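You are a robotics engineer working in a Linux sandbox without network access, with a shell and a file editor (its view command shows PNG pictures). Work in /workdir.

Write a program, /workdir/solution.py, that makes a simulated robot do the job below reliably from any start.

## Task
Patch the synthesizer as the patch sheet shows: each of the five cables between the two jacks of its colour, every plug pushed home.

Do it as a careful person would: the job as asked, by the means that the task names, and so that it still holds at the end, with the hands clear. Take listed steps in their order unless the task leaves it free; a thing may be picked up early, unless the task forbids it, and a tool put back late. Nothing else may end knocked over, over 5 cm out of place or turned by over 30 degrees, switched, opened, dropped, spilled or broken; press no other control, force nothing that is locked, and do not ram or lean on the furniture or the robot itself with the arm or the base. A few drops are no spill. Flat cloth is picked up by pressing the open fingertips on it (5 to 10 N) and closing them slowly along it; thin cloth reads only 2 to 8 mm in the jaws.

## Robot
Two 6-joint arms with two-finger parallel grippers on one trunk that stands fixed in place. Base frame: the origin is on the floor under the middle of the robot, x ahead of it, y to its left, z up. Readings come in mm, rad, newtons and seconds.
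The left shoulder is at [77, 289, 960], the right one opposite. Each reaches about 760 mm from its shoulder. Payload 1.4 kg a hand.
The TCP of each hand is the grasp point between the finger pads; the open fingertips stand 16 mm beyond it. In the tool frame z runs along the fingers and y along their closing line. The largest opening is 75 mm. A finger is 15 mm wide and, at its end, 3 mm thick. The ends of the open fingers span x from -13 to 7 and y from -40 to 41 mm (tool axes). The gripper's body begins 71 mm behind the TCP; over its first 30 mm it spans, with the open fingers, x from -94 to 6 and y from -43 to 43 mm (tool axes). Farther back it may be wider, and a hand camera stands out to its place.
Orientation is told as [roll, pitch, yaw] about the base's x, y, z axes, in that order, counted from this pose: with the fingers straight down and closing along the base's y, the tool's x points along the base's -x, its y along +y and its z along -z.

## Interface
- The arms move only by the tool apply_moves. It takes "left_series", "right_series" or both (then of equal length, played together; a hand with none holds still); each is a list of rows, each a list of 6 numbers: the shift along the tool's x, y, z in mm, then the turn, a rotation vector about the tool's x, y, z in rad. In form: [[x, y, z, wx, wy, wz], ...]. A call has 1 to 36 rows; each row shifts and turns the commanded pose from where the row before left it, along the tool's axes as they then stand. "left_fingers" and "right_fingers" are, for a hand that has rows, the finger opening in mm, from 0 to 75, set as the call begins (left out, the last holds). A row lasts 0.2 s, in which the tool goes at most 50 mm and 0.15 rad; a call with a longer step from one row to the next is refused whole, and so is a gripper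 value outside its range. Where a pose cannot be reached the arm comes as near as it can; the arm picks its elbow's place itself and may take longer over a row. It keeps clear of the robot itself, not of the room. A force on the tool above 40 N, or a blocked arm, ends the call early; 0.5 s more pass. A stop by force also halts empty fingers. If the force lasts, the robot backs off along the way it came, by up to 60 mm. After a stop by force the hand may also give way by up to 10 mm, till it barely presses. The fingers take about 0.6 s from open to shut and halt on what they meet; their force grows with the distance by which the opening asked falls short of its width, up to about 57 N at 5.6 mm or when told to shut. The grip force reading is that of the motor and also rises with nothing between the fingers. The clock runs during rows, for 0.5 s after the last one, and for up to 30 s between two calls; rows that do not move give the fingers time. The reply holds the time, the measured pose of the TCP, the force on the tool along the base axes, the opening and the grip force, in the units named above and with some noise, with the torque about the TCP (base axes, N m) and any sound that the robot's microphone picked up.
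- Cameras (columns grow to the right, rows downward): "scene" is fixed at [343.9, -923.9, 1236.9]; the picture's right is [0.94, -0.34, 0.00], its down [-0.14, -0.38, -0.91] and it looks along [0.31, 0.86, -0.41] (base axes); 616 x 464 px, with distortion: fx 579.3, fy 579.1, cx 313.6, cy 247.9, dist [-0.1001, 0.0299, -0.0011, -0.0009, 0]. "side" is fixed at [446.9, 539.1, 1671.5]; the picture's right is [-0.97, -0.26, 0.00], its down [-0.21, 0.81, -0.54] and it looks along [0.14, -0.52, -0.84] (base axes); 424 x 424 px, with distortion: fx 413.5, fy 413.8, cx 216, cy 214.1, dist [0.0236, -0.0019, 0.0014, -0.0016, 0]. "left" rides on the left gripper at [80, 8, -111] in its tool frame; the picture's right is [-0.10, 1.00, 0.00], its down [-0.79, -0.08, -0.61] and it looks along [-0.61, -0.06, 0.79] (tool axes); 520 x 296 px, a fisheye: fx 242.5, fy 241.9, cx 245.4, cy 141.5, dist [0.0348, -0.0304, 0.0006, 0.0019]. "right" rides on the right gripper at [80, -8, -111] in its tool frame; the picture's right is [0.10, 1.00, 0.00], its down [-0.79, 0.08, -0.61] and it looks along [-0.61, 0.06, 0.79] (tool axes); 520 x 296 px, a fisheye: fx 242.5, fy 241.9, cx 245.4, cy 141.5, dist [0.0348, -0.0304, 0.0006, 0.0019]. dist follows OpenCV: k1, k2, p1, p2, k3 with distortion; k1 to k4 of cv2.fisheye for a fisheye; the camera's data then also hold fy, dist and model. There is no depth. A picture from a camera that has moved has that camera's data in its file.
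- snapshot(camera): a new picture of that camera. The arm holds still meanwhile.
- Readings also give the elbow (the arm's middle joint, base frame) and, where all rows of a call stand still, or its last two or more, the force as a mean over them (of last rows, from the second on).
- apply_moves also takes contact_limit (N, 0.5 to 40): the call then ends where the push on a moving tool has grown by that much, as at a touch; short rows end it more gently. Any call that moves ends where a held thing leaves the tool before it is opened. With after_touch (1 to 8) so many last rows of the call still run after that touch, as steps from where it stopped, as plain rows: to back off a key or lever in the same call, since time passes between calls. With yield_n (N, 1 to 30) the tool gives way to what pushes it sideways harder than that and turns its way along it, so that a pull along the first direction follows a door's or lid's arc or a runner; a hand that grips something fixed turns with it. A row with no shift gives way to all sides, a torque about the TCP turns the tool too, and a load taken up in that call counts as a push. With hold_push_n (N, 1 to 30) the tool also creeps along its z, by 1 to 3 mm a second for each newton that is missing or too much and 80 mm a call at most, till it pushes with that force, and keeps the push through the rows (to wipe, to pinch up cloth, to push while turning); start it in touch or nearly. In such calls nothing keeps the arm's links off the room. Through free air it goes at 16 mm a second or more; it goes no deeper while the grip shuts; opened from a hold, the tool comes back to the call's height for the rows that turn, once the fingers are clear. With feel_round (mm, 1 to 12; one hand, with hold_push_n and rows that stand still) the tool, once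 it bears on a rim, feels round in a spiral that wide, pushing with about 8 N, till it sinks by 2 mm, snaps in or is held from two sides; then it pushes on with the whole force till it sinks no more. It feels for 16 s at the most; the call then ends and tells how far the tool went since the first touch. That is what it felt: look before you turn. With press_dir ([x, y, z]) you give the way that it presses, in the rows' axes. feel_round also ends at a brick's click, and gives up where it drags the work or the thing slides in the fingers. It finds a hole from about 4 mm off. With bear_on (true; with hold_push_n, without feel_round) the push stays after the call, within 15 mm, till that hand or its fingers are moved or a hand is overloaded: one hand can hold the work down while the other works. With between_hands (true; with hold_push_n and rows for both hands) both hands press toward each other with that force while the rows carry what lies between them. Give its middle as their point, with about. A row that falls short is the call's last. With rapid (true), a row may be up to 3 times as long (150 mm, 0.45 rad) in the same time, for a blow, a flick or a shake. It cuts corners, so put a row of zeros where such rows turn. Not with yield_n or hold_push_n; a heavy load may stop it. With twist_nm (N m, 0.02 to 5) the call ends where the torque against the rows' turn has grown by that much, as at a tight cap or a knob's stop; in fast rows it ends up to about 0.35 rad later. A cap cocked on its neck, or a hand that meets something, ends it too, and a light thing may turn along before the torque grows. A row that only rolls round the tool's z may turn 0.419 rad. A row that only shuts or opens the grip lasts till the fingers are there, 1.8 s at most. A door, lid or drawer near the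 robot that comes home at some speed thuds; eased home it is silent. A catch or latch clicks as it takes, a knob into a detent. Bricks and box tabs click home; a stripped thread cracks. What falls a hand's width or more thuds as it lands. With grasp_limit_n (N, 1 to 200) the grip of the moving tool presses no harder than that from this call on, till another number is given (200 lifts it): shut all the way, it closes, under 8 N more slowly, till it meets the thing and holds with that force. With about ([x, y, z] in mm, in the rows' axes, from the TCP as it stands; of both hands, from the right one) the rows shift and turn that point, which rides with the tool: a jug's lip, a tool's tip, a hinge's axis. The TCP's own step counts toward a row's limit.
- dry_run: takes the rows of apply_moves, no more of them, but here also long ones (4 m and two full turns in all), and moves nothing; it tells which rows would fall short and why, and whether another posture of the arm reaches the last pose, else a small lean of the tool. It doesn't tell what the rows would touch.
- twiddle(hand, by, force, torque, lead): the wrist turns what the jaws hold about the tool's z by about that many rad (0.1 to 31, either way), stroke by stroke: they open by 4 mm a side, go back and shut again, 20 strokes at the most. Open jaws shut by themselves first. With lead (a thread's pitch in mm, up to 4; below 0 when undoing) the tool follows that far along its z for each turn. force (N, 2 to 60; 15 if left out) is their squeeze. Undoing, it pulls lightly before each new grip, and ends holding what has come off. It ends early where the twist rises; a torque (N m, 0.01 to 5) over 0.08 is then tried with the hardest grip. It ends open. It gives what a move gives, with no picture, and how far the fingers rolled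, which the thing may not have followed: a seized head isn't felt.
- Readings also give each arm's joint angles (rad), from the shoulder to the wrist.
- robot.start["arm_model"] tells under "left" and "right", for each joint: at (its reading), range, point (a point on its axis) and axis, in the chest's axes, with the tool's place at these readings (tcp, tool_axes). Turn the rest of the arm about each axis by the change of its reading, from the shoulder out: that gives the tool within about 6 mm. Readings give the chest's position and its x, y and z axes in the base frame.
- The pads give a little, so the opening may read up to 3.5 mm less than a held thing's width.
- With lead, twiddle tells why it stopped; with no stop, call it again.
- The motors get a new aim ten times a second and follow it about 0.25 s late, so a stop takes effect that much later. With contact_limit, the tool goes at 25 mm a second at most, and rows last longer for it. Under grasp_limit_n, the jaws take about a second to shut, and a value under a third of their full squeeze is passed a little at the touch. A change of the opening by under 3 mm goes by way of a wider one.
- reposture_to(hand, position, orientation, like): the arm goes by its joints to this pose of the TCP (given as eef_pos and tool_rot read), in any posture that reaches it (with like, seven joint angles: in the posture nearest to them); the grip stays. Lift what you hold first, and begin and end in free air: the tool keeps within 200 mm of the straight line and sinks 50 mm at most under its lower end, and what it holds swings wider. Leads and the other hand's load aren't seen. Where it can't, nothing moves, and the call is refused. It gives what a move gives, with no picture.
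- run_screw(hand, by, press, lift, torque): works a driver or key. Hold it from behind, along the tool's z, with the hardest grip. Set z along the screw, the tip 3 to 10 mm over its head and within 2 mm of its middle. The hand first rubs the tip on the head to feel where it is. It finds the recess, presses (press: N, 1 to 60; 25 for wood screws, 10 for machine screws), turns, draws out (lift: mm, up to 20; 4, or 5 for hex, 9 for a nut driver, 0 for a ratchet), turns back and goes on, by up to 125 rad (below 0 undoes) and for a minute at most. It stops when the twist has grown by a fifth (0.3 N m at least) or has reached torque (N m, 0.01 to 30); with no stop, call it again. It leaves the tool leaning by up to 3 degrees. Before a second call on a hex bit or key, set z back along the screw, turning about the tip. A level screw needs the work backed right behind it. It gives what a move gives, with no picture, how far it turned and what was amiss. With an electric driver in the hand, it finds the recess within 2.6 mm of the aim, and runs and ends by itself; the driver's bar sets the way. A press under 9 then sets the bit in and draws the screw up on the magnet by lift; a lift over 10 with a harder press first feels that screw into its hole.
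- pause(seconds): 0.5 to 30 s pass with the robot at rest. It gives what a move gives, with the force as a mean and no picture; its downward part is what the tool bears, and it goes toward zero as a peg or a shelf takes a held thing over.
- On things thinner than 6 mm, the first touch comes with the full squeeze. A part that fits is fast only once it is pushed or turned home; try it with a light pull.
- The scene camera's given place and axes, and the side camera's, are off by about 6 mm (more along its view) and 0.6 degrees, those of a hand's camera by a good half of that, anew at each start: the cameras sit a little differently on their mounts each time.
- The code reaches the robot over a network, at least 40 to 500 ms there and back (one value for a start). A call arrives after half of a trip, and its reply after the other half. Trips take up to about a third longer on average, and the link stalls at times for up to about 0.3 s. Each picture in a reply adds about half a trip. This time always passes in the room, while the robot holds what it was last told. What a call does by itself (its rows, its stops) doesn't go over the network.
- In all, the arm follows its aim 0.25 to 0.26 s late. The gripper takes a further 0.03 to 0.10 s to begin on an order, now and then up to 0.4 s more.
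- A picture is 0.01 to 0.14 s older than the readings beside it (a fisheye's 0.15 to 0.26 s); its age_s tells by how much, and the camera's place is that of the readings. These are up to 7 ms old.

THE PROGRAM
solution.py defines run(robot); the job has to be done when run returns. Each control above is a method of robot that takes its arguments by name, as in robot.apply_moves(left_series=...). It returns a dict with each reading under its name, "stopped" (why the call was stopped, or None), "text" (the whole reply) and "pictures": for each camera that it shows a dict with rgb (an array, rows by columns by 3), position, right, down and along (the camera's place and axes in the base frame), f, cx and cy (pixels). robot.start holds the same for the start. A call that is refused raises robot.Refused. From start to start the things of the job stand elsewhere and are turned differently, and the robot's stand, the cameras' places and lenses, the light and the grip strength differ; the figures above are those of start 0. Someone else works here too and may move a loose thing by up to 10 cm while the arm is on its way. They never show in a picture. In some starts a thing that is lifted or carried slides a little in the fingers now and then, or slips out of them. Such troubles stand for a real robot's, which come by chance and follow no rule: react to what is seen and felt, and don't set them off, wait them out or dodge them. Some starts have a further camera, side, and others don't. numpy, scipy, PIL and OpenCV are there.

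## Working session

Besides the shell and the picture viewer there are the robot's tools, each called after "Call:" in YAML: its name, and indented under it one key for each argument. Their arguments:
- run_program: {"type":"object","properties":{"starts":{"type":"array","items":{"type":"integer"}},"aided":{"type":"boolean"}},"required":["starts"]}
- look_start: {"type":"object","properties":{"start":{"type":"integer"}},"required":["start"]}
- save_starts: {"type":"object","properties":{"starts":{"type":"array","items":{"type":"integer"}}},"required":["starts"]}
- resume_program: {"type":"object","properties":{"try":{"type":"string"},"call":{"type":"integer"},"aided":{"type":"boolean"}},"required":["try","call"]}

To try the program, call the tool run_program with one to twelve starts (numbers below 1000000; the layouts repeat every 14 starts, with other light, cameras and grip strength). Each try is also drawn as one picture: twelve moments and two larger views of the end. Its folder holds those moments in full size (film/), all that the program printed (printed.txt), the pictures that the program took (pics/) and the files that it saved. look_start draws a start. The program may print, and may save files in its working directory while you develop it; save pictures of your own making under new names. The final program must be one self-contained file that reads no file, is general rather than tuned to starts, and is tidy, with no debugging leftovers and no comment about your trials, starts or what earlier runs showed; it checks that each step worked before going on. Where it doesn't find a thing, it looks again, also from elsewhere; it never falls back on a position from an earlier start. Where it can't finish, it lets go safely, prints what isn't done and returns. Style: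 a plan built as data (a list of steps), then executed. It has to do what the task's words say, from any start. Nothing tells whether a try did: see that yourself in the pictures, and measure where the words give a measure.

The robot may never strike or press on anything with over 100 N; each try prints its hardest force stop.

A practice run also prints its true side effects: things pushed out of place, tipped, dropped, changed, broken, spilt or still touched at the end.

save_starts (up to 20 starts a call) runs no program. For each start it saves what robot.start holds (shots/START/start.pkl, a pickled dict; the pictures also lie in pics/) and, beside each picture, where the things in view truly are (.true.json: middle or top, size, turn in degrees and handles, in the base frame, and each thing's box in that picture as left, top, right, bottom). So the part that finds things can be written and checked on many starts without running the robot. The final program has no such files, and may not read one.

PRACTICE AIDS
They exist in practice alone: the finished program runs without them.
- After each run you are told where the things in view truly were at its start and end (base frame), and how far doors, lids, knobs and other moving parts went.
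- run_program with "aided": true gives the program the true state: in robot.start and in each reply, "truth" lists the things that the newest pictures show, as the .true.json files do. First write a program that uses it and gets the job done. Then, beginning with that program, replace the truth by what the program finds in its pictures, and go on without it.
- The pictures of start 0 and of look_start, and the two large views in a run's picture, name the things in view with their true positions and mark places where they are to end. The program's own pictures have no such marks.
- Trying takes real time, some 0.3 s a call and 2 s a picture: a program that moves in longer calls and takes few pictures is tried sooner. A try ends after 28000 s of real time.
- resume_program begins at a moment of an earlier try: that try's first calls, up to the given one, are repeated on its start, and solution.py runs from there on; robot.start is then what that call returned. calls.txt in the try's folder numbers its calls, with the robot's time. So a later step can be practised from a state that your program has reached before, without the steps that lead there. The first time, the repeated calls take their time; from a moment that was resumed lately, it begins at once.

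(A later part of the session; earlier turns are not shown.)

```bash
cd /workdir; sed -n 520,740p src/g_work.py; cat src/z_run.py
```

```text
                arm.grip(0)
                self.held = held
                log("regrip", arm.pose @ held.p - plug.p)  # DEV
                self.check_grip()
                return upright
        return mouth

    def push_home(self, mouth):
        """Push the entered plug till it snaps, with a fresh hold where it jams or the hand lacks room, and let go."""
        before = self.ear.snaps
        with contextlib.suppress(Trouble):
            self.park(self.other(self.holder))
        tips, rest = self.clearance(self.holder, mouth.shifted(HOME * UP) @ self.held.inv(), NARROW)
        self.push(mouth, 17 if tips > 2 and rest > 7 else 5)
        for most in (17, 17, 20):
            if self.ear.snaps == before:
                mouth = self.grip_anew(mouth)
                self.push(mouth, most)
        self.withdraw()

    def withdraw(self):
        """Let go of a plug that stands in a jack."""
        arm = self.holder
        self.let_go(arm, NARROW, self.raised(arm, arm.pose @ Pose([0, 0, -22]), 6, NARROW))
        with contextlib.suppress(Trouble):
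            arm.line(self.raised(arm, arm.pose @ Pose([0, 0, -15]), 55, NARROW), step=20)

    def insert(self, colour, jack):
        """Carry the held plug to its jack and push it in."""
        arm, slants = self.holder, rad([0, -2, 2, -4, 4, -6, 6])
        for x, y in PROBES:
            seat = self.seat_for(arm, self.held, jack, slants=slants)
            if seat is None:
                raise Trouble("the plug sits too badly in the hand to reach its jack")
            log("mouth turn", np.degrees(seat.turn), seat.cost)  # DEV
            over = seat.mouth.shifted(16 * UP) @ self.held.inv()
            if norm(over.p - arm.pose.p) > 25 or norm(over.minus(arm.pose)[3:]) > .3:
                self.carry(colour, seat.mouth.p, over.shifted(24 * UP))
            arm.line(over, step=8, rest=3)
            outlines = self.measure_hold(colour)
            measured = self.seat_for(arm, self.held, jack, seat.turn + rad([0, -7.5, 7.5]), slants)
            if measured is None or norm(measured.mouth.p - seat.mouth.p) > 5:
                continue
            mouth = measured.mouth.shifted(measured.mouth.R @ [x, y if arm.hand == "right" else -y, 0])
            if self.enter(mouth, self.line_up(colour, mouth, outlines)):
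                self.seated[jack] = colour
                self.push_home(mouth)
                return
            arm.line(arm.pose.shifted(12 * UP), step=6)
        raise Trouble("the pin does not find the jack")

    def gap_at(self, views, jack, colour):
        """How far the plug in a jack stands from home, and the evidence that there is one."""
        place, fits = self.panel @ jack_place(jack), []

        def prior(plug):
            return np.r_[(plug.tip - place)[:2] / .4, (plug.tip[2] - place[2] - HOME) / 8, plug.back[:2] / .05]

        windows = [Window(view, colour, self.panel, place + 18 * UP) for view in views]
        for gap in (0, 6):
            plug = fit_plug(windows, Plug(place + (HOME + MIDDLE + gap) * UP, UP), prior)
            fits.append((plug_evidence(windows, plug), plug.tip[2] - place[2] - HOME))
        evidence, gap = max(fits)
        log(f"gap {jack} {gap:.1f} evidence {evidence:.2f} of {len(views)}")  # DEV
        check_seat(self, jack, colour)  # DEV
        return gap, evidence

    def inspect(self, jack, views):
        """How far the plug in a jack stands from home; one that seems to stand out is looked at again. Adds to the views."""
        spot, gap = self.panel @ jack_place(jack) + 8 * UP, UNSEEN
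        arms = sorted(self.arms.values(), key=lambda arm: norm(spot - SHOULDER[arm.hand]))
        for arm in [arms[0], *arms, arms[1], None]:
            if len(views) > 1:
                fitted, evidence = self.gap_at(views, jack, self.seated[jack])
                gap = fitted if evidence > .7 else MISSING if evidence < -1.5 else UNSEEN
                if gap < 2.6 or gap != UNSEEN and abs(evidence) > 2:
                    break
            view = arm and self.watch(arm, spot, views)
            views += [view] if view else []
        return gap

    def take_seated(self, jack, gap):
        """Take hold of a plug that stands in its jack, so far from home. Gives the pose at the jack's mouth."""
        colour = self.seated.pop(jack)
        seating = self.seating_costs(jack)
        hand, lean = min(seating, key=seating.get, default=(None, None))
        seat = hand and self.seat_for(self.arms[hand], in_hand(rad(lean)), jack)
        self.seated[jack] = colour
        if seat is None:
            raise Blocked("no hand gets at the seated plug")
        arm, held = self.arms[hand], in_hand(rad(lean))
        tool = seat.mouth.shifted((HOME + gap) * UP) @ held.inv()
        self.park(self.other(arm))
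        self.travel(arm, self.raised(arm, tool @ Pose([0, 0, -30]), 40, NARROW), fingers=NARROW + 2)
        arm.approach(tool, -tool.R[:, 2], 1.5)
        arm.grip(0)
        self.holder, self.held, self.trail = arm, held, [tool.shifted(50 * UP)]
        self.check_grip()
        return seat.mouth

    def push_again(self, jack):
        """Push home a plug that stands in its jack."""
        gap = self.inspect(jack, [])
        if gap == MISSING:
            self.lying[self.seated.pop(jack)] = [Plug(self.panel @ jack_place(jack), UP)]
            raise Trouble("the plug does not stand in its jack")
        self.push_home(self.take_seated(jack, np.clip(gap, 1, 6)))

    def unplug(self, colour, seating):
        """Pull the seated plug of a cable whose other plug cannot be had, and lay the whole cable out anew."""
        jack, self.staged[colour] = next(jack for jack in self.seated if self.seated[jack] == colour), []
        self.take_seated(jack, 0)
        arm, tool = self.holder, self.holder.pose
        haul = self.choose_haul(arm, self.held, seating, self.lanes_for(colour))
        for force in range(6, 31, 4) if haul else ():
            if arm.pose.p[2] < tool.p[2] + 7:
                arm.line(arm.pressing(tool.shifted(5 * UP), self.held.p, -force), rest=2)
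        if arm.pose.p[2] < tool.p[2] + 7 or not 7 < arm.opening < 14:
            arm.line(tool, rest=2)
            self.withdraw()
            raise Blocked(f"the {colour} cable cannot be laid out anew")
        self.home.discard(jack)
        del self.seated[jack]
        arm.line(self.raised(arm, tool, 50, 12), step=10)
        self.bring_along(haul, colour)

    def plug_in(self, colour, jack):
        """One try at getting a plug of this colour home in this jack. Tells whether it is; else the cable may lie better."""
        self.checked, before = False, self.ear.snaps
        if jack in self.seated:
            self.push_again(jack)
        elif self.fetch(colour, jack):
            self.insert(colour, jack)
        else:
            return False
        if self.ear.snaps == before:
            if self.inspect(jack, []) > (4 if self.doubted[jack] else 2.6):
                self.doubted[jack] += 1
                raise Trouble("the plug does not snap in")
            self.ear.home += 1
        self.note_home(jack)
        return True

    def note_home(self, jack):
        colour = self.seated[jack]
        self.home.add(jack)
        self.staged[colour] = []
        if self.home.issuperset(self.patch[colour]):
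            self.lying[colour] = []

    def review(self, closely=False):
        """Take those plugs as no longer home that were heard to pop or are seen to stand out. Tells whether all is well."""
        popped, views = len(self.home) - self.ear.home, []
        gaps = {jack: self.inspect(jack, views) for jack in sorted(self.home) if popped > 0 or closely}
        ranked = sorted(gaps, key=lambda jack: 2 * self.doubted[jack] - gaps[jack])
        loose = [jack for i, jack in enumerate(ranked) if i < popped or gaps[jack] > 4 and self.doubted[jack] < 2]
        if gaps: log("POPPED" if loose else "REVIEWED", loose, gaps)  # DEV
        self.home.difference_update(loose)
        self.doubted.update(loose)
        self.ear.home = len(self.home)
        return not loose

    def check_all(self, *_):
        """Look at every plug that should be home, and clear the hands. Tells whether all are."""
        self.checked = True
        well = self.review(closely=True)
        self.free_hands()
        return well

    # -- when something has gone wrong

    def put_back(self, colour, jack):
        """Lay the held plug down for another try; with its whole cable, if that is loose."""
        arm, seating, pose = self.holder, self.seating_costs(jack), self.holder.pose @ self.held
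        haul = self.anchor(colour) is None and self.choose_haul(arm, self.held, seating, self.lanes_for(colour))
        if haul:
            self.bring_along(haul, colour)
            return
        stages = self.stages_for(colour, jack, Plug(pose @ [0, 0, MIDDLE], pose.R[:, 2]))
        _, lay = self.choose_lay(arm, lean_of(self.held), seating, stages)
        if lay:
            self.lay(lay, colour)

    def recover(self, colour, jack):
        """After a step has failed: take a held plug back the way it came and lay it down, and clear the hands."""
        arm = self.holder
        if arm and self.held and 7 < arm.opening < 14 and jack not in self.seated:
            with contextlib.suppress(Trouble):
                self.park(self.other(arm))
                reached = np.argmin([norm(pose.p - arm.pose.p) for pose in self.trail])
                arm.follow(self.trail[reached::-1], 15)
                self.put_back(colour, jack)
        if self.holder and self.held:
            self.lying[colour] = [Plug([*arm.pose.p[:2], self.ground(arm.pose.p)], UP)]
        if jack in self.seated and self.ear.home > len(self.home):
            self.note_home(jack)
        self.free_hands()

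    def lowered(self, arm):
        """The pose straight below the hand from which a thing that it lets go has no way to fall."""
        pose = arm.pose
        for lower in (arm.pose.shifted(-depth * UP) for depth in range(10, 500, 10)):
            if (not self.can_take(arm, lower, WIDE) or min(self.clearance(arm, lower, WIDE)) < 15
                    or lower.p[2] < self.ground(lower.p) + 40):
                break
            pose = lower
        return pose

    def free_hands(self):
        arm = self.holder
        if arm:
            with contextlib.suppress(Trouble):
                arm.line(self.lowered(arm) if arm.opening > .4 else arm.pose, step=15)
                self.let_go(arm, WIDE, self.raised(arm, arm.pose @ Pose([0, 0, -20]), 20, WIDE))
            self.holder = self.held = None
        for arm in 2 * list(self.arms.values()):
            with contextlib.suppress(Trouble):
                self.park(arm)


# ---------------------------------------------------------------- the plan

Step = namedtuple("Step", "text action colour jack")
MOST_TRIES, MOST_TO_BRING_OUT = 26, 8  # for each cable
MOST_TIME = 5000.  # seconds


def prepare(bench):
    """Find the synthesizer, calibrate both arms on it, see where the cables lie and read the sheet."""
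    first_views = [bench.picture(name) for name in bench.fixed]
    bench.find_panel(first_views)
    for view in first_views:
        bench.balance(view)
    for arm in bench.arms.values():
        bench.calibrate(arm)
    bench.settle_frames()
    bench.patch = bench.read_sheet(first_views + bench.survey())
    bench.behind = {colour for colour in bench.patch if all(map(bench.lies_behind, bench.lying[colour]))}
    bench.order = cable_order(bench)


def loose_side(bench, colour):
    """How far to the left of the panel's middle a cable's loose plugs lie."""
    return np.mean([bench.from_above(plug.middle)[1] for plug in bench.lying[colour]] or [0])


def cable_order(bench):
    """The cables on the side that those from behind will span, the inner one first; then those; then the rest."""
    side = np.sign(sum(jack_place(jack)[1] for colour in bench.behind for jack in bench.patch[colour]) or 1)
    beside = sorted(set(bench.patch) - bench.behind, key=lambda colour: abs(loose_side(bench, colour)))
    first = [colour for colour in beside if side * loose_side(bench, colour) > 0]
    return list(dict.fromkeys(first + sorted(bench.behind) + beside))


def make_plan(bench):
    """The steps that are left.

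    Cables are brought out from behind the synthesizer while the panel is bare. Then it goes cable by cable, the
    nearer jack first; but an IN jack waits for the OUT jack that it would bar. A look at all plugs comes last.
    """
    wanted, plan = {}, []
    for colour in bench.order:
        side = np.sign(loose_side(bench, colour))
        for jack in sorted(bench.patch[colour], key=lambda jack: -side * jack_place(jack)[1]):
            if jack not in bench.home:
                wanted[jack] = colour
        if colour in bench.behind:
            outer = max(bench.patch[colour], key=lambda jack: abs(jack_place(jack)[1]))
            plan.append(Step(f"the {colour} cable out from behind the synthesizer", bench.bring_out, colour, outer))
    while wanted:
        jack = next(jack for jack in wanted if jack[0] == "OUT" or ("OUT", jack[1]) not in wanted)
        colour = wanted.pop(jack)
        plan.append(Step(f"a {colour} plug into {jack[0]} jack {jack[1] + 1}", bench.plug_in, colour, jack))
    if plan or not bench.checked:
        plan.append(Step("a look at all plugs", bench.check_all, None, None))
    return plan


def postpone(bench, colour):
    """Let the next unfinished cable go first."""
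    order = bench.order
    later = [other for other in order[order.index(colour) + 1:] if not bench.home.issuperset(bench.patch[other])]
    if later:
        order.remove(colour)
        order.insert(order.index(later[0]) + 1, colour)


def attempt(bench, step):
    """Try a step once, and clear up if it fails. Tells whether it is done."""
    try:
        return step.action(step.colour, step.jack)
    except (Trouble, ArithmeticError, LookupError, ValueError, TypeError, AttributeError) as trouble:
        log("TROUBLE", trouble, "" if isinstance(trouble, Trouble) else __import__("traceback").format_exc())  # DEV
        print(f"{step.text}: {trouble}")
        bench.recover(step.colour, step.jack)
        bench.setbacks[step.colour] += 1
        if step.action == bench.plug_in and (isinstance(trouble, Blocked) or bench.setbacks[step.colour] % 5 == 0):
            postpone(bench, step.colour)
        return False


def carry_out(bench, plan, tries):
    """Do the steps in turn, till one is not done or undoes an earlier one."""
    for step in plan:
        checkpoint(bench, tries)  # DEV
        log("=========", step.text)  # DEV
        done = attempt(bench, step)
        tries[step.colour] += 1
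        if tries[step.colour] >= MOST_TO_BRING_OUT:
            bench.behind.discard(step.colour)
        if tries[step.colour] >= MOST_TRIES and step.colour in bench.order and not done:
            bench.order.remove(step.colour)
        if not bench.review() or not done:
            return


def work(bench, tries):
    while bench.ear.time < MOST_TIME and (plan := make_plan(bench)):
        carry_out(bench, plan, tries)


def run(robot):
    bench = Patcher(robot)
    try:
        prepare(bench)
        work(bench, Counter())
    except Trouble as trouble:
        print(trouble)
    if bench.panel:
        bench.free_hands()
    left = [f"a {colour} plug into {row} jack {column + 1}" for colour, jacks in bench.patch.items()
            for row, column in jacks if (row, column) not in bench.home]
    print("Not done: " + "; ".join(left or ["the whole patch"]) if left or not bench.patch else "All plugs are home.")
```

```bash
cd /workdir; cat src/c_arm.py; cat src/e_upright.py; cat src/a_geo.py
```

```text
# ---------------------------------------------------------------- arms

# What is unknown about an arm: six joint offsets, the camera's seat (six numbers), the sag of three joints,
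# and a shift of the whole arm.
ARM_SPREAD = np.r_[rad([.4, .4, .3, 3.2, 3.2, 3.2]), [3.] * 3, [rad(.35)] * 3, [rad(.35)] * 3, [2.5] * 3]
ZEROED_AT = np.array([0, .4, 1.5, np.pi - 1.9, 0, 0])  # the posture in which the offsets do not shift the tool
PLAY = np.diag([.6] * 3 + [rad(.2)] * 3) ** 2
STIFFNESS = 1000 * np.array([250., 400., 250., 14., 17., 17.])  # of the joints, in N mm a rad
STILL, FULL_GRIP = [0.] * 6, 200


def tool_reading(reply, hand):
    turn = Rotation.from_euler("xyz", reply[hand + "_tool_rot"]).as_matrix()
    return Pose(reply[hand + "_eef_pos"], turn @ DOWN_POSE)


def sagged(q, errors):
    """The true joint angles behind the read ones."""
    lean = np.sin(np.cumsum(q[1:4]))
    load = np.array([lean @ [1, .7, .3], lean @ [0, .7, .3], lean[2]])
    return q + errors[:6] + np.r_[0, errors[12:15] * load, 0, 0]


def arm_shift(errors):
    wrist = np.r_[0, 0, 0, errors[3:6]]
    return forward("left", ZEROED_AT)[0].p - forward("left", ZEROED_AT + wrist)[0].p + errors[15:]


def between(a, b, step=35., turn=0.11):
    """Poses from a (left out) straight to b."""
    d = b.minus(a)
    n = max(1, int(np.ceil(max(norm(d[:3]) / step, norm(d[3:]) / turn))))
    return [a.nudged(d * (i + 1) / n) for i in range(n)]


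class Ear:
    """Keeps the time, and counts the plugs that are home by their sounds: a snap in, a pop out."""

    def __init__(self):
        self.snaps, self.home, self.time = 0, 0, 0.

    def listen(self, reply):
        self.time = reply.get("t") or self.time
        for line in reply["text"].splitlines():
            if line.startswith("heard"):
                self.snaps += line.count("snap")
                self.home += line.count("snap") - line.count("pop")
        return reply


class Arm:
    """One arm, moved in true poses: its joint errors are learnt from where its camera sees the panel."""

    def __init__(self, robot, hand, ear, make_way):
        self.robot, self.hand, self.ear, self.make_way = robot, hand, ear, make_way
        self.sightings = []
        self.believe(np.zeros(len(ARM_SPREAD)))
        self.read(robot.start)
        self.lens = View(hand, robot.start["pictures"][hand])
        self.mount = self.reading.inv() @ self.lens.given
        self.reset_command()

    def believe(self, errors):
        self.errors, self.shift = errors, arm_shift(errors)

    def read(self, reply):
        hand = self.hand
        self.angles = j = [float(angle) for angle in reply[hand + "_joint angles"]]
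        mirror = -1 if hand == "left" else 1
        self.q = np.array([mirror * j[0], j[1], j[3], j[4], mirror * (np.pi / 2 - j[5]), mirror * j[6]])
        self.reading = tool_reading(reply, hand)
        self.force = np.array(reply[hand + "_ft_force"], float)
        self.opening = reply[hand + "_gripper_width"]

    def reset_command(self):
        """Make the place where the hand is its command, from which the next rows count."""
        self.command = self.reading
        turn = Rotation.from_matrix(self.reading.R @ DOWN_POSE.T).as_euler("xyz")
        with contextlib.suppress(self.robot.Refused):
            self.read(self.ear.listen(self.robot.reposture_to(
                hand=self.hand, position=self.reading.p.tolist(), orientation=turn.tolist(), like=self.angles)))

    def true_pose(self, q, reading, errors, shift):
        return (forward(self.hand, sagged(q, errors))[0] @ forward(self.hand, q)[0].inv() @ reading).shifted(shift)

    @property
    def pose(self):
        return self.true_pose(self.q, self.reading, self.errors, self.shift)

    @property
    def aim(self):
        """The true pose that the present command stands for."""
        return self.true_pose(self.q, self.command, self.errors, self.shift)

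    @property
    def camera(self):
        """The camera's pose in the tool frame."""
        return self.mount.nudged(self.errors[6:12])

    def joints(self, pose, spare=3., margin=0.03):
        """The joint readings that put the tool at this true pose; None where it is out of reach."""
        model, left_over = inverse(self.hand, pose.shifted(-self.shift))
        if model is None or left_over < spare:
            return None
        real, left_over = inverse(self.hand, pose)
        if left_over < spare or not within_range(real, margin):
            return None
        q = 2 * model - sagged(model, self.errors)
        q += model - sagged(q, self.errors)
        return q if within_range(q, margin) and q[2] > 0.24 + 3 * margin else None

    def misfit(self, errors, drift=Pose()):
        """How far the pictures disagree with these errors, in units of their uncertainty, if the panel drifts so."""
        camera, shift = self.mount.nudged(errors[6:12]), arm_shift(errors)
        return np.concatenate([errors / ARM_SPREAD] + [
            weight @ ((drift @ panel).inv() @ self.true_pose(q, reading, errors, shift) @ camera).minus(seen)
            for q, reading, panel, seen, weight in self.sightings])

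    def add_sighting(self, panel, seen, info):
        """Learn from a picture that was taken from the pose seen in the panel frame."""
        weight = np.linalg.cholesky(np.linalg.inv(np.linalg.inv(info + 1e-4 * np.eye(6)) + PLAY)).T
        self.sightings = self.sightings[:6] + self.sightings[6:][-14:] + [[self.q, self.reading, panel, seen, weight]]
        self.believe(ARM_SPREAD * least_squares(lambda z: self.misfit(z * ARM_SPREAD), self.errors / ARM_SPREAD,
                                                loss="soft_l1", f_scale=2, max_nfev=4).x)

    def rows(self, commands):
        """The rows that lead from the present command through these."""
        return [[float(v) for v in np.r_[(b.p - a.p) @ a.R, rotvec(a.R.T @ b.R)]]
                for a, b in zip([self.command] + commands, commands)]

    def commands(self, poses):
        """The commands, a row apart, that take the tool through these true poses."""
        commands = [self.command]
        for pose in poses:
            q = self.joints(pose, -3, -.02)
            if q is None:
                raise Trouble(f"the {self.hand} arm cannot reach its way")
            commands += between(commands[-1], forward(self.hand, q)[0], 48, 0.145)
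        return commands[1:]

    def objection(self, poses):
        """What the robot itself has against this way; empty if nothing."""
        commands = self.commands(poses)
        rows = self.rows(commands[::-1 - len(commands) // 36][::-1])
        try:
            text = self.ear.listen(self.robot.dry_run(**{self.hand + "_series": rows}))["text"]
        except self.robot.Refused:
            return ""
        return text if "fall short" in text else ""

    def play(self, poses, fingers=None, rest=1, **options):
        """Go through these true poses, a row each, and stand still for some more."""
        if poses:
            self.make_way(self, poses)
        commands = self.commands(poses)
        rows = self.rows(commands) + [STILL] * rest
        options.update({} if fingers is None else {self.hand + "_fingers": float(fingers)})
        for first in range(0, len(rows), 36):
            try:
                reply = self.robot.apply_moves(**{self.hand + "_series": rows[first:first + 36]}, **options)
            except self.robot.Refused as refusal:
                self.reset_command()
                raise Trouble(f"a move was refused: {refusal}")
            self.read(self.ear.listen(reply))
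            log(f"  {self.hand} t={reply['t']} rows={len(rows)} at={self.pose.p} err={self.reading.p - ([self.command] + commands)[-1].p} F={self.force} w={self.opening} {options} g={reply[self.hand + '_grip_force']} {reply['stopped'] or ''}")  # DEV
            if reply["stopped"] or "out of reach" in reply["text"]:
                self.reset_command()
                raise Trouble(f"the {self.hand} arm was stopped: {reply['stopped'] or 'out of reach'}")
        self.command = commands[-1] if commands else self.command

    def follow(self, poses, step, **options):
        """Go through these poses in steps of at most this length."""
        self.play([pose for a, b in zip([self.aim] + poses, poses) for pose in between(a, b, step)], **options)

    def line(self, target, step=35., **options):
        self.follow([target], step, **options)

    def grip(self, opening, limit=FULL_GRIP):
        self.play([], fingers=opening, rest=5 + 2 * (limit < FULL_GRIP), grasp_limit_n=limit)

    def approach(self, target, way, tolerance, trim=0.):
        """Come to a pose, always along the same way, till it is met. Gives the shift that the command needs."""
        for _ in range(3):
            lead_in = between(self.aim, target.shifted(trim + 12 * way), 15)
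            self.play(lead_in + [target.shifted(trim + d * way) for d in (8, 5, 2, 0)], rest=2)
            error = target.p - self.pose.p
            trim = trim + .8 * error
            if norm(error - way * (error @ way)) < tolerance:
                break
        return trim

    def pressing(self, pose, point, force):
        """The pose to command so that the soft joints, at this pose, press a point of the tool straight down."""
        q = inverse(self.hand, pose)[0]
        if q is None:
            raise Trouble(f"the {self.hand} arm cannot reach its way")
        heights = [(forward(self.hand, q + d)[0] @ point)[2] for d in np.vstack([np.zeros(6), 1e-4 * np.eye(6)])]
        bend = -force * (np.array(heights[1:]) - heights[0]) / 1e-4 / STIFFNESS
        poses = (forward(self.hand, q + share * bend)[0] for share in (1, .7, .4))
        return next((bent for bent in poses if self.joints(bent, 0, 0) is not None), pose)


# ---------------------------------------------------------------- measuring an upright plug

class Outline:
    """A picture's part round an upright plug, redrawn to scale with the plug's axis along its columns."""

    RES, HALF = 0.25, 40.
    GRIP_RADIUS, SHAFT_RADIUS = 5.2, 1.5

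    def __init__(self, view, colour, frame, expected):
        """The plug's expected pose, and all later ones, are given in this frame."""
        self.view, self.eye, centre = view, frame.inv() @ view.pose.p, expected @ [0, 0, PIN + 4]
        self.distance, self.along = norm(centre - self.eye), unit(centre - self.eye)
        self.across = unit(np.cross(self.along, expected.R[:, 2]))
        self.up = np.cross(self.across, self.along)
        steps = np.arange(-self.HALF, self.HALF, self.RES)
        points = frame @ (centre + steps[None, :, None] * self.across + steps[:, None, None] * self.up)
        u, v = np.moveaxis(view.project(points).astype(np.float32), -1, 0)
        rgb = cv2.remap(view.rgb.astype(np.float32), u, v, cv2.INTER_CUBIC, borderMode=cv2.BORDER_REPLICATE)
        rgb = cv2.GaussianBlur(2 * rgb - rgb.mean(-1, keepdims=True), (0, 0), .55 * self.distance / view.f[0] / self.RES)
        slopes = [norm(np.gradient(rgb, self.RES, axis=axis)) for axis in (1, 0)]
        self.maps = np.dstack([cv2.remap(view.colour(colour), u, v, cv2.INTER_LINEAR)]
                              + [slope / (slope + 25) for slope in slopes]).astype(np.float32)

    def flat(self, points):
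        way = points - self.eye
        return np.stack([way @ self.across, way @ self.up], -1) * (self.distance / (way @ self.along))[:, None]

    def terms(self, tips, backs):
        """For each of these plugs, how well the picture shows its colour, its sides, its lower edge and its pin."""
        base = self.flat(tips + PIN * backs)
        up = self.flat(tips + (PIN + 1) * backs) - base
        across = unit(up) @ [[0, -1], [1, 0]]
        bulge = abs(self.along @ backs.mean(0)) / np.sqrt(1 - (self.along @ backs.mean(0)) ** 2)

        def read(r, s):
            r, s = np.broadcast_arrays(r, s)
            places = base[:, None] + r.reshape(-1, 1) * across[:, None] + s.reshape(-1, 1) * up[:, None]
            places = ((places + self.HALF) / self.RES).astype(np.float32)
            return np.moveaxis(cv2.remap(self.maps, places[..., 0], places[..., 1], cv2.INTER_LINEAR), -1, 0)

        radius, sides, heights = self.GRIP_RADIUS, np.array([[-1], [1]]), np.arange(1.5, 22, 2.)
        bounded = np.maximum(read(sides * (radius - 2.2), heights)[0] - read(sides * (radius + 2.2), heights)[0], 0)
        flanks = 2 * (read(sides * radius, heights)[1] * np.minimum(1.5 * bounded, 1)).mean(1)
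        r = np.linspace(-4, 4, 7)
        rim = -bulge * np.sqrt(radius ** 2 - r ** 2)
        bounded = np.maximum(read(r, rim + 2.2)[0] - read(r, rim - 2.2)[0], 0)
        bottom = (read(r, rim)[2] * np.minimum(1.5 * bounded, 1)).mean(1)
        shaft = np.linspace(1 - PIN, rim.min() - 1.5, 7)
        pin = read(sides * self.SHAFT_RADIUS, shaft)[1].reshape(len(tips), 2, -1)
        colour = read(np.linspace(-3, 3, 4)[:, None], np.arange(1, 8, 2.))[0].mean(1) - read(r, rim - 3.5)[0].mean(1) / 2
        return np.array([colour, flanks, bottom, np.sqrt(pin[:, 0] * pin[:, 1]).mean(1)])

    def score(self, tips, backs):
        return np.array([.6, 1., .7, .7]) @ self.terms(tips, backs)


def fit_upright(outlines, pose, pivot, spread):
    """The plug's pose that fits the outlines best, and for each whether it shows the plug there.

    The plug is shifted along and turned about the axes of its expected pose by about spread, round a
    point that lies pivot up its axis.
    """
    rng = np.random.default_rng(0)

    def plugs(z):
        shift, tilt = z[:, :3] * spread[:3], z[:, 3:] * spread[3:]
        backs = unit(np.c_[tilt, np.ones(len(z))])
        return pose @ (shift + pivot * (UP - backs)), backs @ pose.R.T

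    z = 1.2 * rng.normal(size=(6000, 5))
    for kept in (200, 100, 60, 40, 30, 20, 20, 20):
        value = sum(outline.score(*plugs(z)) for outline in outlines) - .025 * (z * z).sum(1)
        best = z[np.argsort(-value)[:kept]]
        z = np.vstack([best, np.repeat(best, 1000 // kept, 0) + rng.multivariate_normal(
            np.zeros(5), .5 * np.cov(best.T), 1000 // kept * kept)])
    tip, back = plugs(best.mean(0)[None])
    across = unit(np.cross(back[0], pose.R[:, 0]))
    found = Pose(tip[0], np.array([np.cross(across, back[0]), across, back[0]]).T)
    terms = [outline.terms(tip, back)[:, 0] for outline in outlines]
    log("   terms", *np.round(100 * np.array(terms)))  # DEV
    return found, [colour > .2 and flanks + bottom > .3 for colour, flanks, bottom, _ in terms]
"""Patch the synthesizer as its patch sheet shows.

Lengths are mm and angles rad, unless a name or comment says degrees. The panel frame has its origin on the
panel in the middle of the OUT row; x points to the knobs, y to the left, z up.
"""
import contextlib
import functools
import heapq
import itertools
from collections import Counter, namedtuple

import cv2
import numpy as np
from scipy import ndimage
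from scipy.optimize import least_squares
from scipy.spatial import KDTree
from scipy.spatial.distance import cdist
from scipy.spatial.transform import Rotation

HANDS = ("left", "right")
UP = np.array([0., 0., 1.])
DOWN_POSE = np.diag([-1., 1., -1.])
rad = np.radians


class Trouble(Exception):
    """A step did not work."""


class Blocked(Trouble):
    """A step cannot be done as things lie now."""


# ---------------------------------------------------------------- geometry

def unit(v):
    v = np.asarray(v, float)
    return v / np.maximum(np.linalg.norm(v, axis=-1, keepdims=True), 1e-12)


def norm(v):
    return np.linalg.norm(v, axis=-1)


def rot(v):
    angle = np.sqrt(v[0] ** 2 + v[1] ** 2 + v[2] ** 2)
    if angle < 1e-12:
        return np.eye(3)
    k = np.array([[0, -v[2], v[1]], [v[2], 0, -v[0]], [-v[1], v[0], 0]]) / angle
    return np.eye(3) + np.sin(angle) * k + (1 - np.cos(angle)) * k @ k


def rotvec(R):
    return Rotation.from_matrix(R).as_rotvec()


def wrap(angle):
    return (angle + np.pi) % (2 * np.pi) - np.pi


def heading(angle):
    return np.array([np.cos(angle), np.sin(angle), 0.])


def azimuth(v):
    return np.arctan2(v[1], v[0])


class Pose:
    """A rigid transform."""

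    def __init__(self, p=(0, 0, 0), R=None):
        self.p = np.array(p, float)
        self.R = np.eye(3) if R is None else R

    def __matmul__(self, other):
        if isinstance(other, Pose):
            return Pose(self.p + self.R @ other.p, self.R @ other.R)
        return np.asarray(other, float) @ self.R.T + self.p

    def inv(self):
        return Pose(-self.p @ self.R, self.R.T)

    def shifted(self, by):
        return Pose(self.p + by, self.R)

    def nudged(self, d):
        """Shifted by d[:3] and turned about its own origin by d[3:], both in the parent's axes."""
        return Pose(self.p + d[:3], rot(d[3:]) @ self.R)

    def minus(self, other):
        return np.r_[self.p - other.p, rotvec(self.R @ other.R.T)]


def tool_axes(yaw, tilt):
    """Fingers closing level, turned to the heading yaw and tilted from straight down toward it."""
    return rot([0, 0, yaw]) @ rot([0, -tilt, 0]) @ DOWN_POSE


# ---------------------------------------------------------------- arm kinematics

SHOULDER = {"left": np.array([60., 300., 960.]), "right": np.array([60., -300., 960.])}
JOINT_RANGE = np.array([[-2.58, 2.58], [-1.535, 2.059], [0.035, 3.054],
                        [-1.535, 1.535], [-1.535, 1.535], [-2.059, 2.059]])
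UPPER_ARM, FOREARM, WRIST_LINK, WRIST_TO_TCP = 264., np.array([-60., 0., 245.]), 74., np.array([44., 0., 166.3])


def forward(hand, q):
    """The tool's pose, and the places of shoulder, elbow, wrist pitch joint and wrist centre."""
    A = rot([0, 0, q[0]])
    points = [SHOULDER[hand] + A @ [20, 0, 0]]
    for angle, link in zip(q[1:4], ([0, 0, UPPER_ARM], FOREARM, [0, 0, WRIST_LINK])):
        A = A @ rot([0, angle, 0])
        points.append(points[-1] + A @ link)
    A = A @ rot([-q[4], 0, 0]) @ rot([0, 0, q[5]])
    return Pose(points[-1] + A @ WRIST_TO_TCP, A), np.array(points)


def inverse(hand, pose):
    """Joint angles for a pose (None if too far) and the reach that is left over."""
    wrist = pose.p - pose.R @ WRIST_TO_TCP - SHOULDER[hand]
    swing = azimuth(wrist)
    out, side, z = heading(swing), heading(swing + np.pi / 2), pose.R[:, 2]
    link = unit(z - side * (z @ side))
    joint = wrist - WRIST_LINK * link
    r, h = joint @ out - 20, joint[2]
    span, a, b = np.hypot(r, h), UPPER_ARM, norm(FOREARM)
    if not 60 < span < a + b:
        return None, a + b - span
    lift = np.arctan2(r, h) - np.arccos((a * a + span * span - b * b) / (2 * a * span))
    elbow = np.pi - np.arccos((a * a + b * b - span * span) / (2 * a * b)) + np.arctan2(-FOREARM[0], FOREARM[2])
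    x0 = np.cross(side, link)
    roll = np.arctan2(pose.R[:, 0] @ np.cross(z, x0), pose.R[:, 0] @ x0)
    pitch = wrap(np.arctan2(link @ out, link[2]) - lift - elbow)
    return np.array([swing, lift, elbow, pitch, np.arcsin(np.clip(z @ side, -1, 1)), roll]), a + b - span


def within_range(q, margin):
    return q is not None and bool(np.all((q > JOINT_RANGE[:, 0] + margin) & (q < JOINT_RANGE[:, 1] - margin)))


# Sections of a finger: z, x from, x to, thickness (tool axes).
FINGER = ((16, -5, 6, 3), (-25, -43, 7, 14), (-52, -72, 7, 26), (-54, -94, 7, 28), (-70, -94, 7, 28))


def finger_corners(side, opening):
    return np.array([[[x, side * (opening / 2 + y), z] for x in (x0, x1) for y in (0, thick)]
                     for z, x0, x1, thick in FINGER], float)


def inside_hand(points, opening, margin):
    """Which points (tool frame) lie in the fingers or the gripper's body."""
    x, y, z = np.moveaxis(points, -1, 0)
    levels, backs, fronts, thick = np.array(FINGER[::-1], float).T
    inner = np.where(z > levels[0], opening / 2 - margin, -1)
    return ((z < levels[-1] + margin) & (z > -200) & (x < np.interp(z, levels, fronts) + margin)
            & (x > np.interp(z, levels, backs) - 1.4 * margin)
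            & (abs(y) > inner) & (abs(y) < opening / 2 + np.interp(z, levels, thick) + margin))
```

```bash
cd /workdir; cat src/d_world.py
```

```text
# ---------------------------------------------------------------- the room

PIN, BODY, RELIEF = 14., 24., 10.
MIDDLE, PLUG_LENGTH = PIN + BODY / 2, PIN + BODY + RELIEF
PLUG_RADIUS, PIN_RADIUS, CABLE_RADIUS = 6., 1.75, 2.
HOME, ENTERED = -13.5, -8.  # the heights of a pin's tip over the panel: pushed home, and just standing by itself

# Boxes in the panel frame.
CASE = np.array([[-75., -172., -PANEL_HEIGHT], [79., 172., 3.]])
KNOBS = np.array([[42., -132., 0.], [68., 132., 17.]])
# Boxes in the table frame, which is where the panel stands at first.
MAT = np.array([[-95., -392., -200.], [260., 392., -PANEL_HEIGHT]])
TABLE = np.array([[-155., -900., -200.], [900., 900., -PANEL_HEIGHT - 9]])
BEYOND_MAT = np.array([[[270., -600., -60.], [600., 600., 200.]], [[230., 410., -60.], [600., 700., 50.]],
                       [[230., -700., -60.], [600., -410., 50.]]])
# The robot's own trunk, in the base frame.
TRUNK = np.array([[[-150., -432., 795.], [172., 432., 860.]], [[10., 255., 860.], [110., 345., 1000.]],
                  [[10., -345., 860.], [110., -255., 1000.]]])


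def box_distance(points, box):
    off = np.maximum(box[0] - points, points - box[1])
    return norm(np.maximum(off, 0)) + np.minimum(off.max(-1), 0)


def box_crossed(box, start, ends):
    """Whether the line from the start to each end passes through the box."""
    way = np.where(abs(ends - start) < 1e-9, 1e-9, ends - start)
    crossings = np.array([(corner - start) / way for corner in box])
    enter, leave = crossings.min(0).max(-1), crossings.max(0).min(-1)
    return (enter < leave) & (enter < 1) & (leave > 0)


def screened(panel, eye, points):
    """Whether the synthesizer or the robot's trunk stands between the eye and each point."""
    return (box_crossed(CASE + [[-1, -1, 0], [1, 1, -4]], panel.inv() @ eye, panel.inv() @ points)
            | box_crossed(TRUNK[0], eye, points))


def seated_box(jack):
    return jack_place(jack) + np.array([[-6.5, -6.5, 0], [6.5, 6.5, BODY + RELIEF / 2]])


def loop_box(jack):
    """The room that the cable of a seated plug takes."""
    return jack_place(jack) + np.array([[-25., -35., -200.], [100., 35., 165.]])


@functools.lru_cache(maxsize=200)
def hand_shape(hand, opening):
    """Points that span the hand (tool frame), their radii, and which of them are fingertips."""
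    fingers = np.concatenate([finger_corners(side, opening) for side in (-1, 1)], 1)
    fingers = np.concatenate([fingers, np.linspace(fingers[0], fingers[1], 5)[1:-1], fingers[1:3].mean(0)[None]])
    fingers = fingers.reshape(-1, 3)
    body = list(itertools.product((-94, -44, 6), (-43, 0, 43), (-71, -101)))
    stick = np.linspace([80, 8 if hand == "left" else -8, -121], [0, 0, -121], 5)
    wrist = [[-44, 0, z] for z in (-130, -165, -200)]
    points = np.concatenate([fingers, body, stick, wrist])
    radii = np.r_[np.zeros(len(fingers) + len(body)), 15, [6] * 4, 30, 34, 38]
    return points, radii, points[:, 2] > -30


def arm_shape(arm, q, opening):
    """Balls that cover the whole arm in the base frame, from the shoulder out."""
    tool, joints = forward(arm.hand, sagged(q, arm.errors))
    tool, joints = tool.shifted(arm.shift), joints + np.outer([0, .5, 1, 1], arm.shift)
    points, radii, _ = hand_shape(arm.hand, round(opening))
    links = np.concatenate([np.linspace(a, b, 6) for a, b in zip(joints[:-1], joints[1:])])
    return np.concatenate([links, tool @ points]), np.r_[[42] * len(links), radii + 4]


def in_open_view(lens, pixels, margin):
    """Whether these pixels of a hand's camera lie inside its picture and clear of its own narrow fingers."""
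    u, v = pixels[..., 0] - lens.c[0], pixels[..., 1] - lens.c[1]
    inside = (v > margin - lens.c[1]) & (np.hypot(u, v) < lens.f[0] - margin) & (v < lens.c[1] - margin)
    return inside & (v < -32 - margin + np.maximum(abs(u) - 30, 0) * 1.2)


class Bench:
    """What is known about the workplace, and the means to look and to travel in it."""

    def __init__(self, robot):
        self.robot, self.ear = robot, Ear()
        self.arms = {hand: Arm(robot, hand, self.ear, self.make_way) for hand in HANDS}
        self.fixed = [name for name in robot.start["pictures"] if name not in HANDS]
        self.face = Face()
        self.greys = {name: [] for name in robot.start["pictures"]}  # the mat's colour in each camera's pictures
        self.panel, self.table, self.calibrated = None, None, False
        self.hints = []  # postures from which the panel seemed to stand elsewhere, and where
        self.seated = {}  # the colour in each jack that holds a plug
        self.holder = None  # the arm that holds a plug or a cable
        self.trail = []  # the way along which it has carried that

    def other(self, arm):
        return self.arms[HANDS[arm.hand == "left"]]

    @property
    def mat(self):
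        return self.panel.p[2] - PANEL_HEIGHT

    # -- looking

    def picture(self, name):
        """A new picture, a hand's posed by its arm."""
        view = View(name, self.ear.listen(self.robot.snapshot(camera=name))["pictures"][name])
        if name in HANDS:
            view.pose = self.arms[name].pose @ self.arms[name].camera
        for arm in self.arms.values():
            view.hide_hand(arm.pose, arm.opening, 6 if arm.hand == name else 4)
        dump(view, self)  # DEV
        if self.panel:
            self.balance(view)
        return view

    def in_sight(self, view, points):
        return (view.sample(view.clear, view.project(points)) > 0) & ~screened(self.panel, view.pose.p, points)

    def balance(self, view):
        """Take the camera's colour cast out of a picture: the mat is grey."""
        points, greys = self.table @ plane_grid(*MAT.T[:2], 10, -PANEL_HEIGHT), self.greys[view.name]
        rgb = view.sample(view.rgb, view.project(points))[self.in_sight(view, points)] + 1.
        if len(rgb) > 150:
            greys.append(np.median(rgb / rgb[:, 1:2], 0))
        view.grey, view.colours = np.median(greys or [view.grey], 0), {}

    def search_panel(self, view):
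        """Look for the panel all over the picture: its pose in the base frame, or None."""
        middle = Pose([480, 0, SHOULDER["left"][2] - 170])
        turns = rad(np.arange(-90, 91, 5))
        _, pose = self.face.search(view, middle.inv() @ view.pose, 320, turns, (.84, .92, 1, 1.09, 1.2), 4.)
        _, pose = self.face.search(view, pose, 30, rad(np.arange(-4, 5, 2)), (.96, 1, 1.04))
        found = self.face.register(view, pose, (25, .02 if view.name in self.fixed else .1))
        log("search", view.name, found and len(found[2]))  # DEV
        if found is None or len(found[2]) < 8:
            return None
        panel = view.pose @ found[0].inv()
        return Pose(panel.p, rot([0, 0, azimuth(panel.R[:, 0])]))

    def find_panel(self, views):
        for view in itertools.chain(views, map(self.picture, HANDS)):
            self.panel = self.table = self.search_panel(view)
            if self.panel:
                return
        raise Trouble("the synthesizer is not in sight")

    def look(self, arm):
        """A hand's picture, posed by the panel if that is in view. It shows also if the synthesizer has been moved."""
        view = self.picture(arm.hand)
        guess, found = self.panel.inv() @ view.pose, None

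        def drift():
            """Where the picture puts the panel, against where it is thought to be: along the table, and otherwise."""
            d = (view.pose @ found[0].inv()).minus(self.panel)
            return max(norm(d[:2]), 150 * abs(d[5])), max(abs(d[2]), 150 * norm(d[3:5]))

        if self.calibrated:
            found = self.face.register(view, guess, (3, .02))
        if found is None or max(drift()) > 5:
            found = None
            if in_open_view(view, view.project(self.panel @ JACK_PLACES), 10).sum() > 5:
                margin, turns, scales = (120, range(-30, 31, 3), [1]) if self.calibrated else (60, range(-12, 13, 3), (.9, 1, 1.1))
                _, guess = self.face.search(view, guess, margin, rad(turns), scales)
                found = self.face.register(view, guess, (15, .1), (16, 10, 6, 3, 3))
            if found and self.calibrated and max(drift()) > 5:
                log("DRIFT", drift(), len(found[2]))  # DEV
                if len(found[2]) < 12 or drift()[1] > 9:
                    return view
                if drift()[0] > 5:
                    self.suspect_move(arm, view.pose @ found[0].inv(), drift()[0] > 20 and len(found[2]) > 15)
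        log("look", arm.hand, found and (len(found[2]), (view.pose @ found[0].inv()).minus(self.panel) * [1, 1, 1, 57.3, 57.3, 57.3]))  # DEV
        if found:
            seen, info, points = found
            if self.calibrated and drift()[0] > 12:
                return view
            if drift()[0] < 3.5:
                self.hints = []
            view.pose, view.doubt = self.panel @ seen, max(.6, 12 / (len(points) + 3))
            if len(points) >= (30 if self.face.learnt else 10) and not self.seated and not self.holder:
                self.face.learn(view, seen)
            if len(points) >= 10 and not self.hints:
                arm.add_sighting(self.panel, seen, info)
        return view

    def suspect_move(self, arm, place, plain):
        """Take the synthesizer to stand at this new place if that is plain, or once three postures agree on it."""
        self.hints = [(q, hint) for q, hint in self.hints
                      if norm(q - arm.q) > .3 and norm(hint.minus(place) * [1, 1, 0, 0, 0, 150]) < 6] + [(arm.q, place)]
        if plain or len(self.hints) > 2:
            log("MOVED", place.minus(self.panel))  # DEV
            self.panel, self.hints = Pose([*place.p[:2], self.panel.p[2]], rot([0, 0, azimuth(place.R[:, 0])])), []

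    def settle_frames(self):
        """Fit the panel's place together with both arms' errors."""
        arms, n = list(self.arms.values()), len(ARM_SPREAD)

        def drift(z):
            return self.panel.nudged(np.r_[20 * z[:3], 0, 0, .04 * z[3]]) @ self.panel.inv()

        def misfit(z):
            return np.concatenate([z[:4]] + [arm.misfit(z[4 + i * n:4 + (i + 1) * n] * ARM_SPREAD, drift(z))
                                             for i, arm in enumerate(arms)])

        start = np.concatenate([np.zeros(4)] + [arm.errors / ARM_SPREAD for arm in arms])
        z = least_squares(misfit, start, loss="soft_l1", f_scale=2, max_nfev=15).x
        log("rms", np.std(misfit(z)))  # DEV
        shift = drift(z)
        for i, arm in enumerate(arms):
            arm.believe(z[4 + i * n:4 + (i + 1) * n] * ARM_SPREAD)
            for sighting in arm.sightings:
                sighting[2] = shift @ sighting[2]
            log("errors", arm.hand, np.degrees(arm.errors[:6]), arm.errors[6:9], np.degrees(arm.errors[9:15]), arm.errors[15:], arm.shift)  # DEV
        self.panel = self.table = shift @ self.panel
        self.calibrated = True
        log("panel", self.panel.p, np.degrees(azimuth(self.panel.R[:, 0])), "TRUE", true_panel(self) and true_panel(self).p)  # DEV

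    # -- room to move

    def clearance(self, arm, pose, opening):
        """How far the fingertips stay from the things on the table, and the rest of the hand from the table too."""
        points, radii, tips = hand_shape(arm.hand, round(opening))
        things = ((self.table, [MAT, TABLE, *BEYOND_MAT]), (self.panel, [CASE, KNOBS, *map(seated_box, self.seated)]))
        gaps = np.hstack([box_distance((frame.inv() @ pose @ points)[:, None], np.swapaxes(boxes, 0, 1)) for frame, boxes in things])
        return gaps[tips, 2:].min(), (gaps.min(1) - radii)[~tips].min()

    def off_loops(self, arm, pose, opening):
        """How far the hand stays from the cables that stand up from the panel."""
        points, radii, _ = hand_shape(arm.hand, round(opening))
        local = self.panel.inv() @ pose @ points
        return min([(box_distance(local, loop_box(jack)) - radii).min() for jack in self.seated], default=99.)

    def off_trunk(self, arm, q, opening):
        balls, radii = (part[9:] for part in arm_shape(arm, q, opening))
        return (box_distance(balls[:, None], TRUNK.swapaxes(0, 1)).min(1) - radii).min()

    def off_other_arm(self, arm, q, opening):
        other = self.other(arm)
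        (mine, r), (theirs, s) = arm_shape(arm, q, opening), arm_shape(other, other.q, other.opening)
        r, s = (radii + 10 * (radii > 30) for radii in (r, s))  # the wrist's motors stand out
        return (cdist(mine, theirs) - r[:, None] - s).min()

    def links_apart(self, arm, q, other_q):
        """How far each arm's links stay from the other arm in these postures."""
        (mine, r), (theirs, s) = arm_shape(arm, q, 20), arm_shape(self.other(arm), other_q, 20)
        return (cdist(mine, theirs) - r[:, None] - s - 20)[(r > 30)[:, None] | (s > 30)].min()

    def can_take(self, arm, pose, opening, spare=3., margin=.03):
        """Whether the arm reaches this pose clear of the trunk."""
        q = arm.joints(pose, spare, margin)
        return q is not None and self.off_trunk(arm, q, opening) > 4

    def raised(self, arm, pose, height, opening):
        """A pose so much higher, pitched up or drawn in as far as the arm needs it."""
        outward = heading(azimuth(pose.p - SHOULDER[arm.hand]))
        for pitch, back in itertools.product((0, .15, .3, .5, .8), (0, 30, -30, 60, 100)):
            tried = Pose(pose.p + height * UP - back * outward, rot(pitch * np.cross(outward, UP)) @ pose.R)
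            if self.can_take(arm, tried, opening):
                return tried
        return pose

    def route(self, arm, target, opening, load=None):
        """Poses that lead to the target clear of everything: straight, by the joints, over the top or round the front."""
        start = arm.aim

        def by_joints(a, b):
            qa, qb = (inverse(arm.hand, pose)[0] for pose in (a, b))
            if qa is None or qb is None:
                return between(a, b)
            n = int(max(abs(qb - qa).max() / .08, len(between(a, b))))
            return [forward(arm.hand, q)[0] for q in np.linspace(qa, qb, n + 2)[1:]]

        def gaps(pose):
            points = self.panel.inv() @ pose @ np.array([[0, 0, 16], [0, 0, 16] if load is None else load])
            over_plugs = box_distance(points, CASE + [[0, 0, 0], [0, 0, 45 if self.seated else 15]]).min()
            return np.array([min(*self.clearance(arm, pose, opening), points[:, 2].min() + PANEL_HEIGHT),
                             over_plugs + 10, self.off_loops(arm, pose, opening) - 20])

        def brushing(path):
            """How much too near the path comes to the standing cables; without end if it comes near anything else."""
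            worst = 0.
            for pose in path[len(path) // 2:] + path[:len(path) // 2]:
                short = np.min([[25] * 3] + [g - 2 + .35 * norm(pose.p - p) for p, g in ends], 0) - gaps(pose)
                if short[:2].max() > 0:
                    return np.inf
                worst = max(worst, short[2])
            return worst

        def possible(pose):
            q = arm.joints(pose, 0.5, 0.01)
            return q is not None and self.off_trunk(arm, q, opening) >= 0 and self.off_other_arm(arm, q, opening) >= 12

        def legs(pose):
            """Ways out from an end of the route: their lengths, how much they brush, and their poses."""
            yield 0, 0, [pose]
            for rise, front in [(50, 0), (100, 0), (160, 0)] + [(15, 45), (15, 90), (70, 120), (240, 0)] * bool(self.seated):
                leg = between(pose, self.raised(arm, pose.shifted(-front * self.panel.R[:, 0]), rise, opening))
                if all(map(possible, leg)):
                    yield np.hypot(rise, front), brushing(leg), [pose] + leg

        def paths():
            """The possible ones, by length and brushing; the middle of each is worked out only when its turn comes."""
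            queue, count = [], itertools.count()
            for (length, worst, out), (more, other, back), middle in itertools.product(legs(start), legs(target), (between, by_joints)):
                base = (length + more) / 20
                heapq.heappush(queue, (base + max(worst, other), next(count), base, None, middle, out, back))
            while queue:
                cost, _, base, path, middle, out, back = heapq.heappop(queue)
                if cost == np.inf:
                    return
                if path is None:
                    path = middle(out[-1], back[-1])
                    heapq.heappush(queue, (max(cost, base + brushing(path)), next(count), base, path, middle, out, back))
                elif all(map(possible, path[len(path) // 2:] + path[:len(path) // 2])):
                    if cost - base > 10: log("brushing route", round(cost - base))  # DEV
                    yield out[1:] + path + back[-2::-1]

        ends = [(pose.p, gaps(pose)) for pose in (start, target)]
        return next((path for path in itertools.islice(paths(), 6 * possible(target)) if not arm.objection(path)), None)

    def travel(self, arm, target, fingers=None, load=None):
        path = self.route(arm, target, arm.opening if fingers is None else fingers, load)
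        if path is None:
            raise Trouble(f"the {arm.hand} arm finds no free way")
        if arm is self.holder:
            self.trail += path
            arm.follow(path, 22, rest=2)
        else:
            arm.play(path, fingers, rest=2)
        if norm(arm.reading.p - arm.command.p) > 25:
            arm.reset_command()
            raise Trouble(f"something holds the {arm.hand} arm back")

    def make_way(self, arm, poses):
        """Park the other arm if it is idle and stands in this one's way."""
        other, q = self.other(arm), arm.joints(poses[-1], -3, -.02)
        if other is not self.holder and q is not None and self.off_other_arm(arm, arm.q, 20) < 110:
            if self.off_other_arm(arm, q, 12) < 12 or "other arm" in arm.objection(poses):
                self.park(other)

    def park(self, arm):
        side = 1 if arm.hand == "left" else -1
        place = Pose([320, side * 460, self.panel.p[2] + 190], tool_axes(side * .4, 0))
        if norm(arm.pose.p - place.p) > 40:
            self.travel(arm, place)

    # -- places to look from

    def viewpoints(self, arm, spot, worth):
        """Poses of this arm that show a spot, the best first.

        worth(eyes, jacks) rates the camera's places, given how many jacks each has in view.
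        """
        outward, options = azimuth(spot - SHOULDER[arm.hand]), []
        places = np.array(list(itertools.product(range(-210, 121, 30), range(-210, 211, 30), (60, 100, 140, 190))), float)
        places += [spot[0], spot[1], self.panel.p[2]]
        over_case = box_distance(self.panel.inv() @ places * [1, 1, 0], CASE) < 40
        places = places[~over_case | (places[:, 2] > self.panel.p[2] + 80)]
        jacks, start = self.panel @ JACK_PLACES, self.panel.inv() @ spot
        screens = [CASE - [[0, 0, 0], [0, 0, 4]]] + [seated_box(jack) for jack in self.seated]
        screens = [box for box in screens if box_distance(start, box) > 0]
        for yaw, tilt in itertools.product(outward + rad(np.arange(-75, 76, 15)), rad([-15, 0, 15, 30, 45])):
            axes = tool_axes(yaw, tilt)
            eyes, turn = places + axes @ arm.camera.p, axes @ arm.camera.R
            seen = in_open_view(arm.lens, arm.lens.lens((spot - eyes) @ turn), 35)
            tools, eyes = places[seen], eyes[seen]
            shown = in_open_view(arm.lens, arm.lens.lens((jacks - eyes[:, None]) @ turn), 15).sum(1)
            hidden = sum(box_crossed(box, start, self.panel.inv() @ eyes) for box in screens) + box_crossed(TRUNK[0], spot, eyes)
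            values = worth(eyes, shown) * .2 ** hidden / norm(spot - SHOULDER[arm.hand]) ** 2
            options += [(values[i], Pose(tools[i], axes)) for i in np.flatnonzero(values > 0)]
        for value, pose in sorted(options, key=lambda option: -option[0]):
            if (self.off_loops(arm, pose, 10) > 15 and self.can_take(arm, pose, 10, 10, .1)
                    and min(self.clearance(arm, pose, 10)) > 35):
                yield value, pose

    def sees_past_holder(self, arm, camera, spot):
        """Whether the hand that holds a plug leaves the spot and enough of the panel in this camera's view."""
        points = np.vstack([spot, self.panel @ JACK_PLACES])
        lines = self.holder.pose.inv() @ np.linspace(points, camera.p, 60)
        shown = in_open_view(arm.lens, arm.lens.project(points, camera), 15) & ~inside_hand(lines, 12, 2).any(0)
        return shown[0] and shown.sum() > 5

    def view_from_best(self, arms, spot, worth):
        """Take one of these arms to the best place to look at the spot from, and look."""
        options = heapq.merge(*[zip(self.viewpoints(arm, spot, worth), itertools.repeat(arm)) for arm in arms],
                              key=lambda option: -option[0][0])
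        tries = 0
        for (_, pose), arm in options:
            if self.holder and not self.sees_past_holder(arm, pose @ arm.camera, spot):
                continue
            try:
                if not self.holder:
                    self.park(self.other(arm))
                if self.off_other_arm(arm, arm.joints(pose), 10) > 35:
                    self.travel(arm, pose, 0 if arm.opening > 12 else None)
                    return self.look(arm)
            except Trouble:
                tries += 1
                if tries > 10:
                    break
        return None

    def calibrate(self, arm):
        """Show the panel to the hand's camera from postures that differ as much as they can."""
        jacks, options, visited = self.panel @ JACK_PLACES, [], []
        for x, y, z, yaw, tilt in itertools.product(
                (-130, -80, -30, 20), range(-180, 181, 60), (85, 120), range(-80, 81, 40), (-5, 15, 35, 55)):
            pose = self.panel @ Pose([x, y, z], tool_axes(rad(yaw), rad(tilt)))
            camera = pose @ arm.camera
            shown = in_open_view(arm.lens, arm.lens.project(jacks, camera), 22)
            fineness = (shown * (camera.p[2] - jacks[:, 2]) / norm(jacks - camera.p) ** 2).sum()
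            if (shown.sum() >= 9 and fineness > .018 and self.can_take(arm, pose, 12, 25, .17)
                    and min(self.clearance(arm, pose, 12)) > 45):
                options.append((pose, arm.joints(pose), shown.sum(), fineness))
        self.park(self.other(arm))
        while options and len(arm.sightings) < 5 and len(visited) < 9:
            if arm.sightings:
                options.sort(key=lambda o: min(norm(o[1] - q) for q in visited) * (o[2] * o[3]) ** .5)
            else:
                options.sort(key=lambda o: o[2] + 60 * o[3])
            pose, q, *_ = options.pop()
            path = self.route(arm, pose, 12)
            if path:
                visited.append(q)
                arm.play(path, 0, rest=2)
                self.look(arm)
        if len(arm.sightings) < 3:
            raise Trouble(f"the {arm.hand} camera cannot make out the panel")
```

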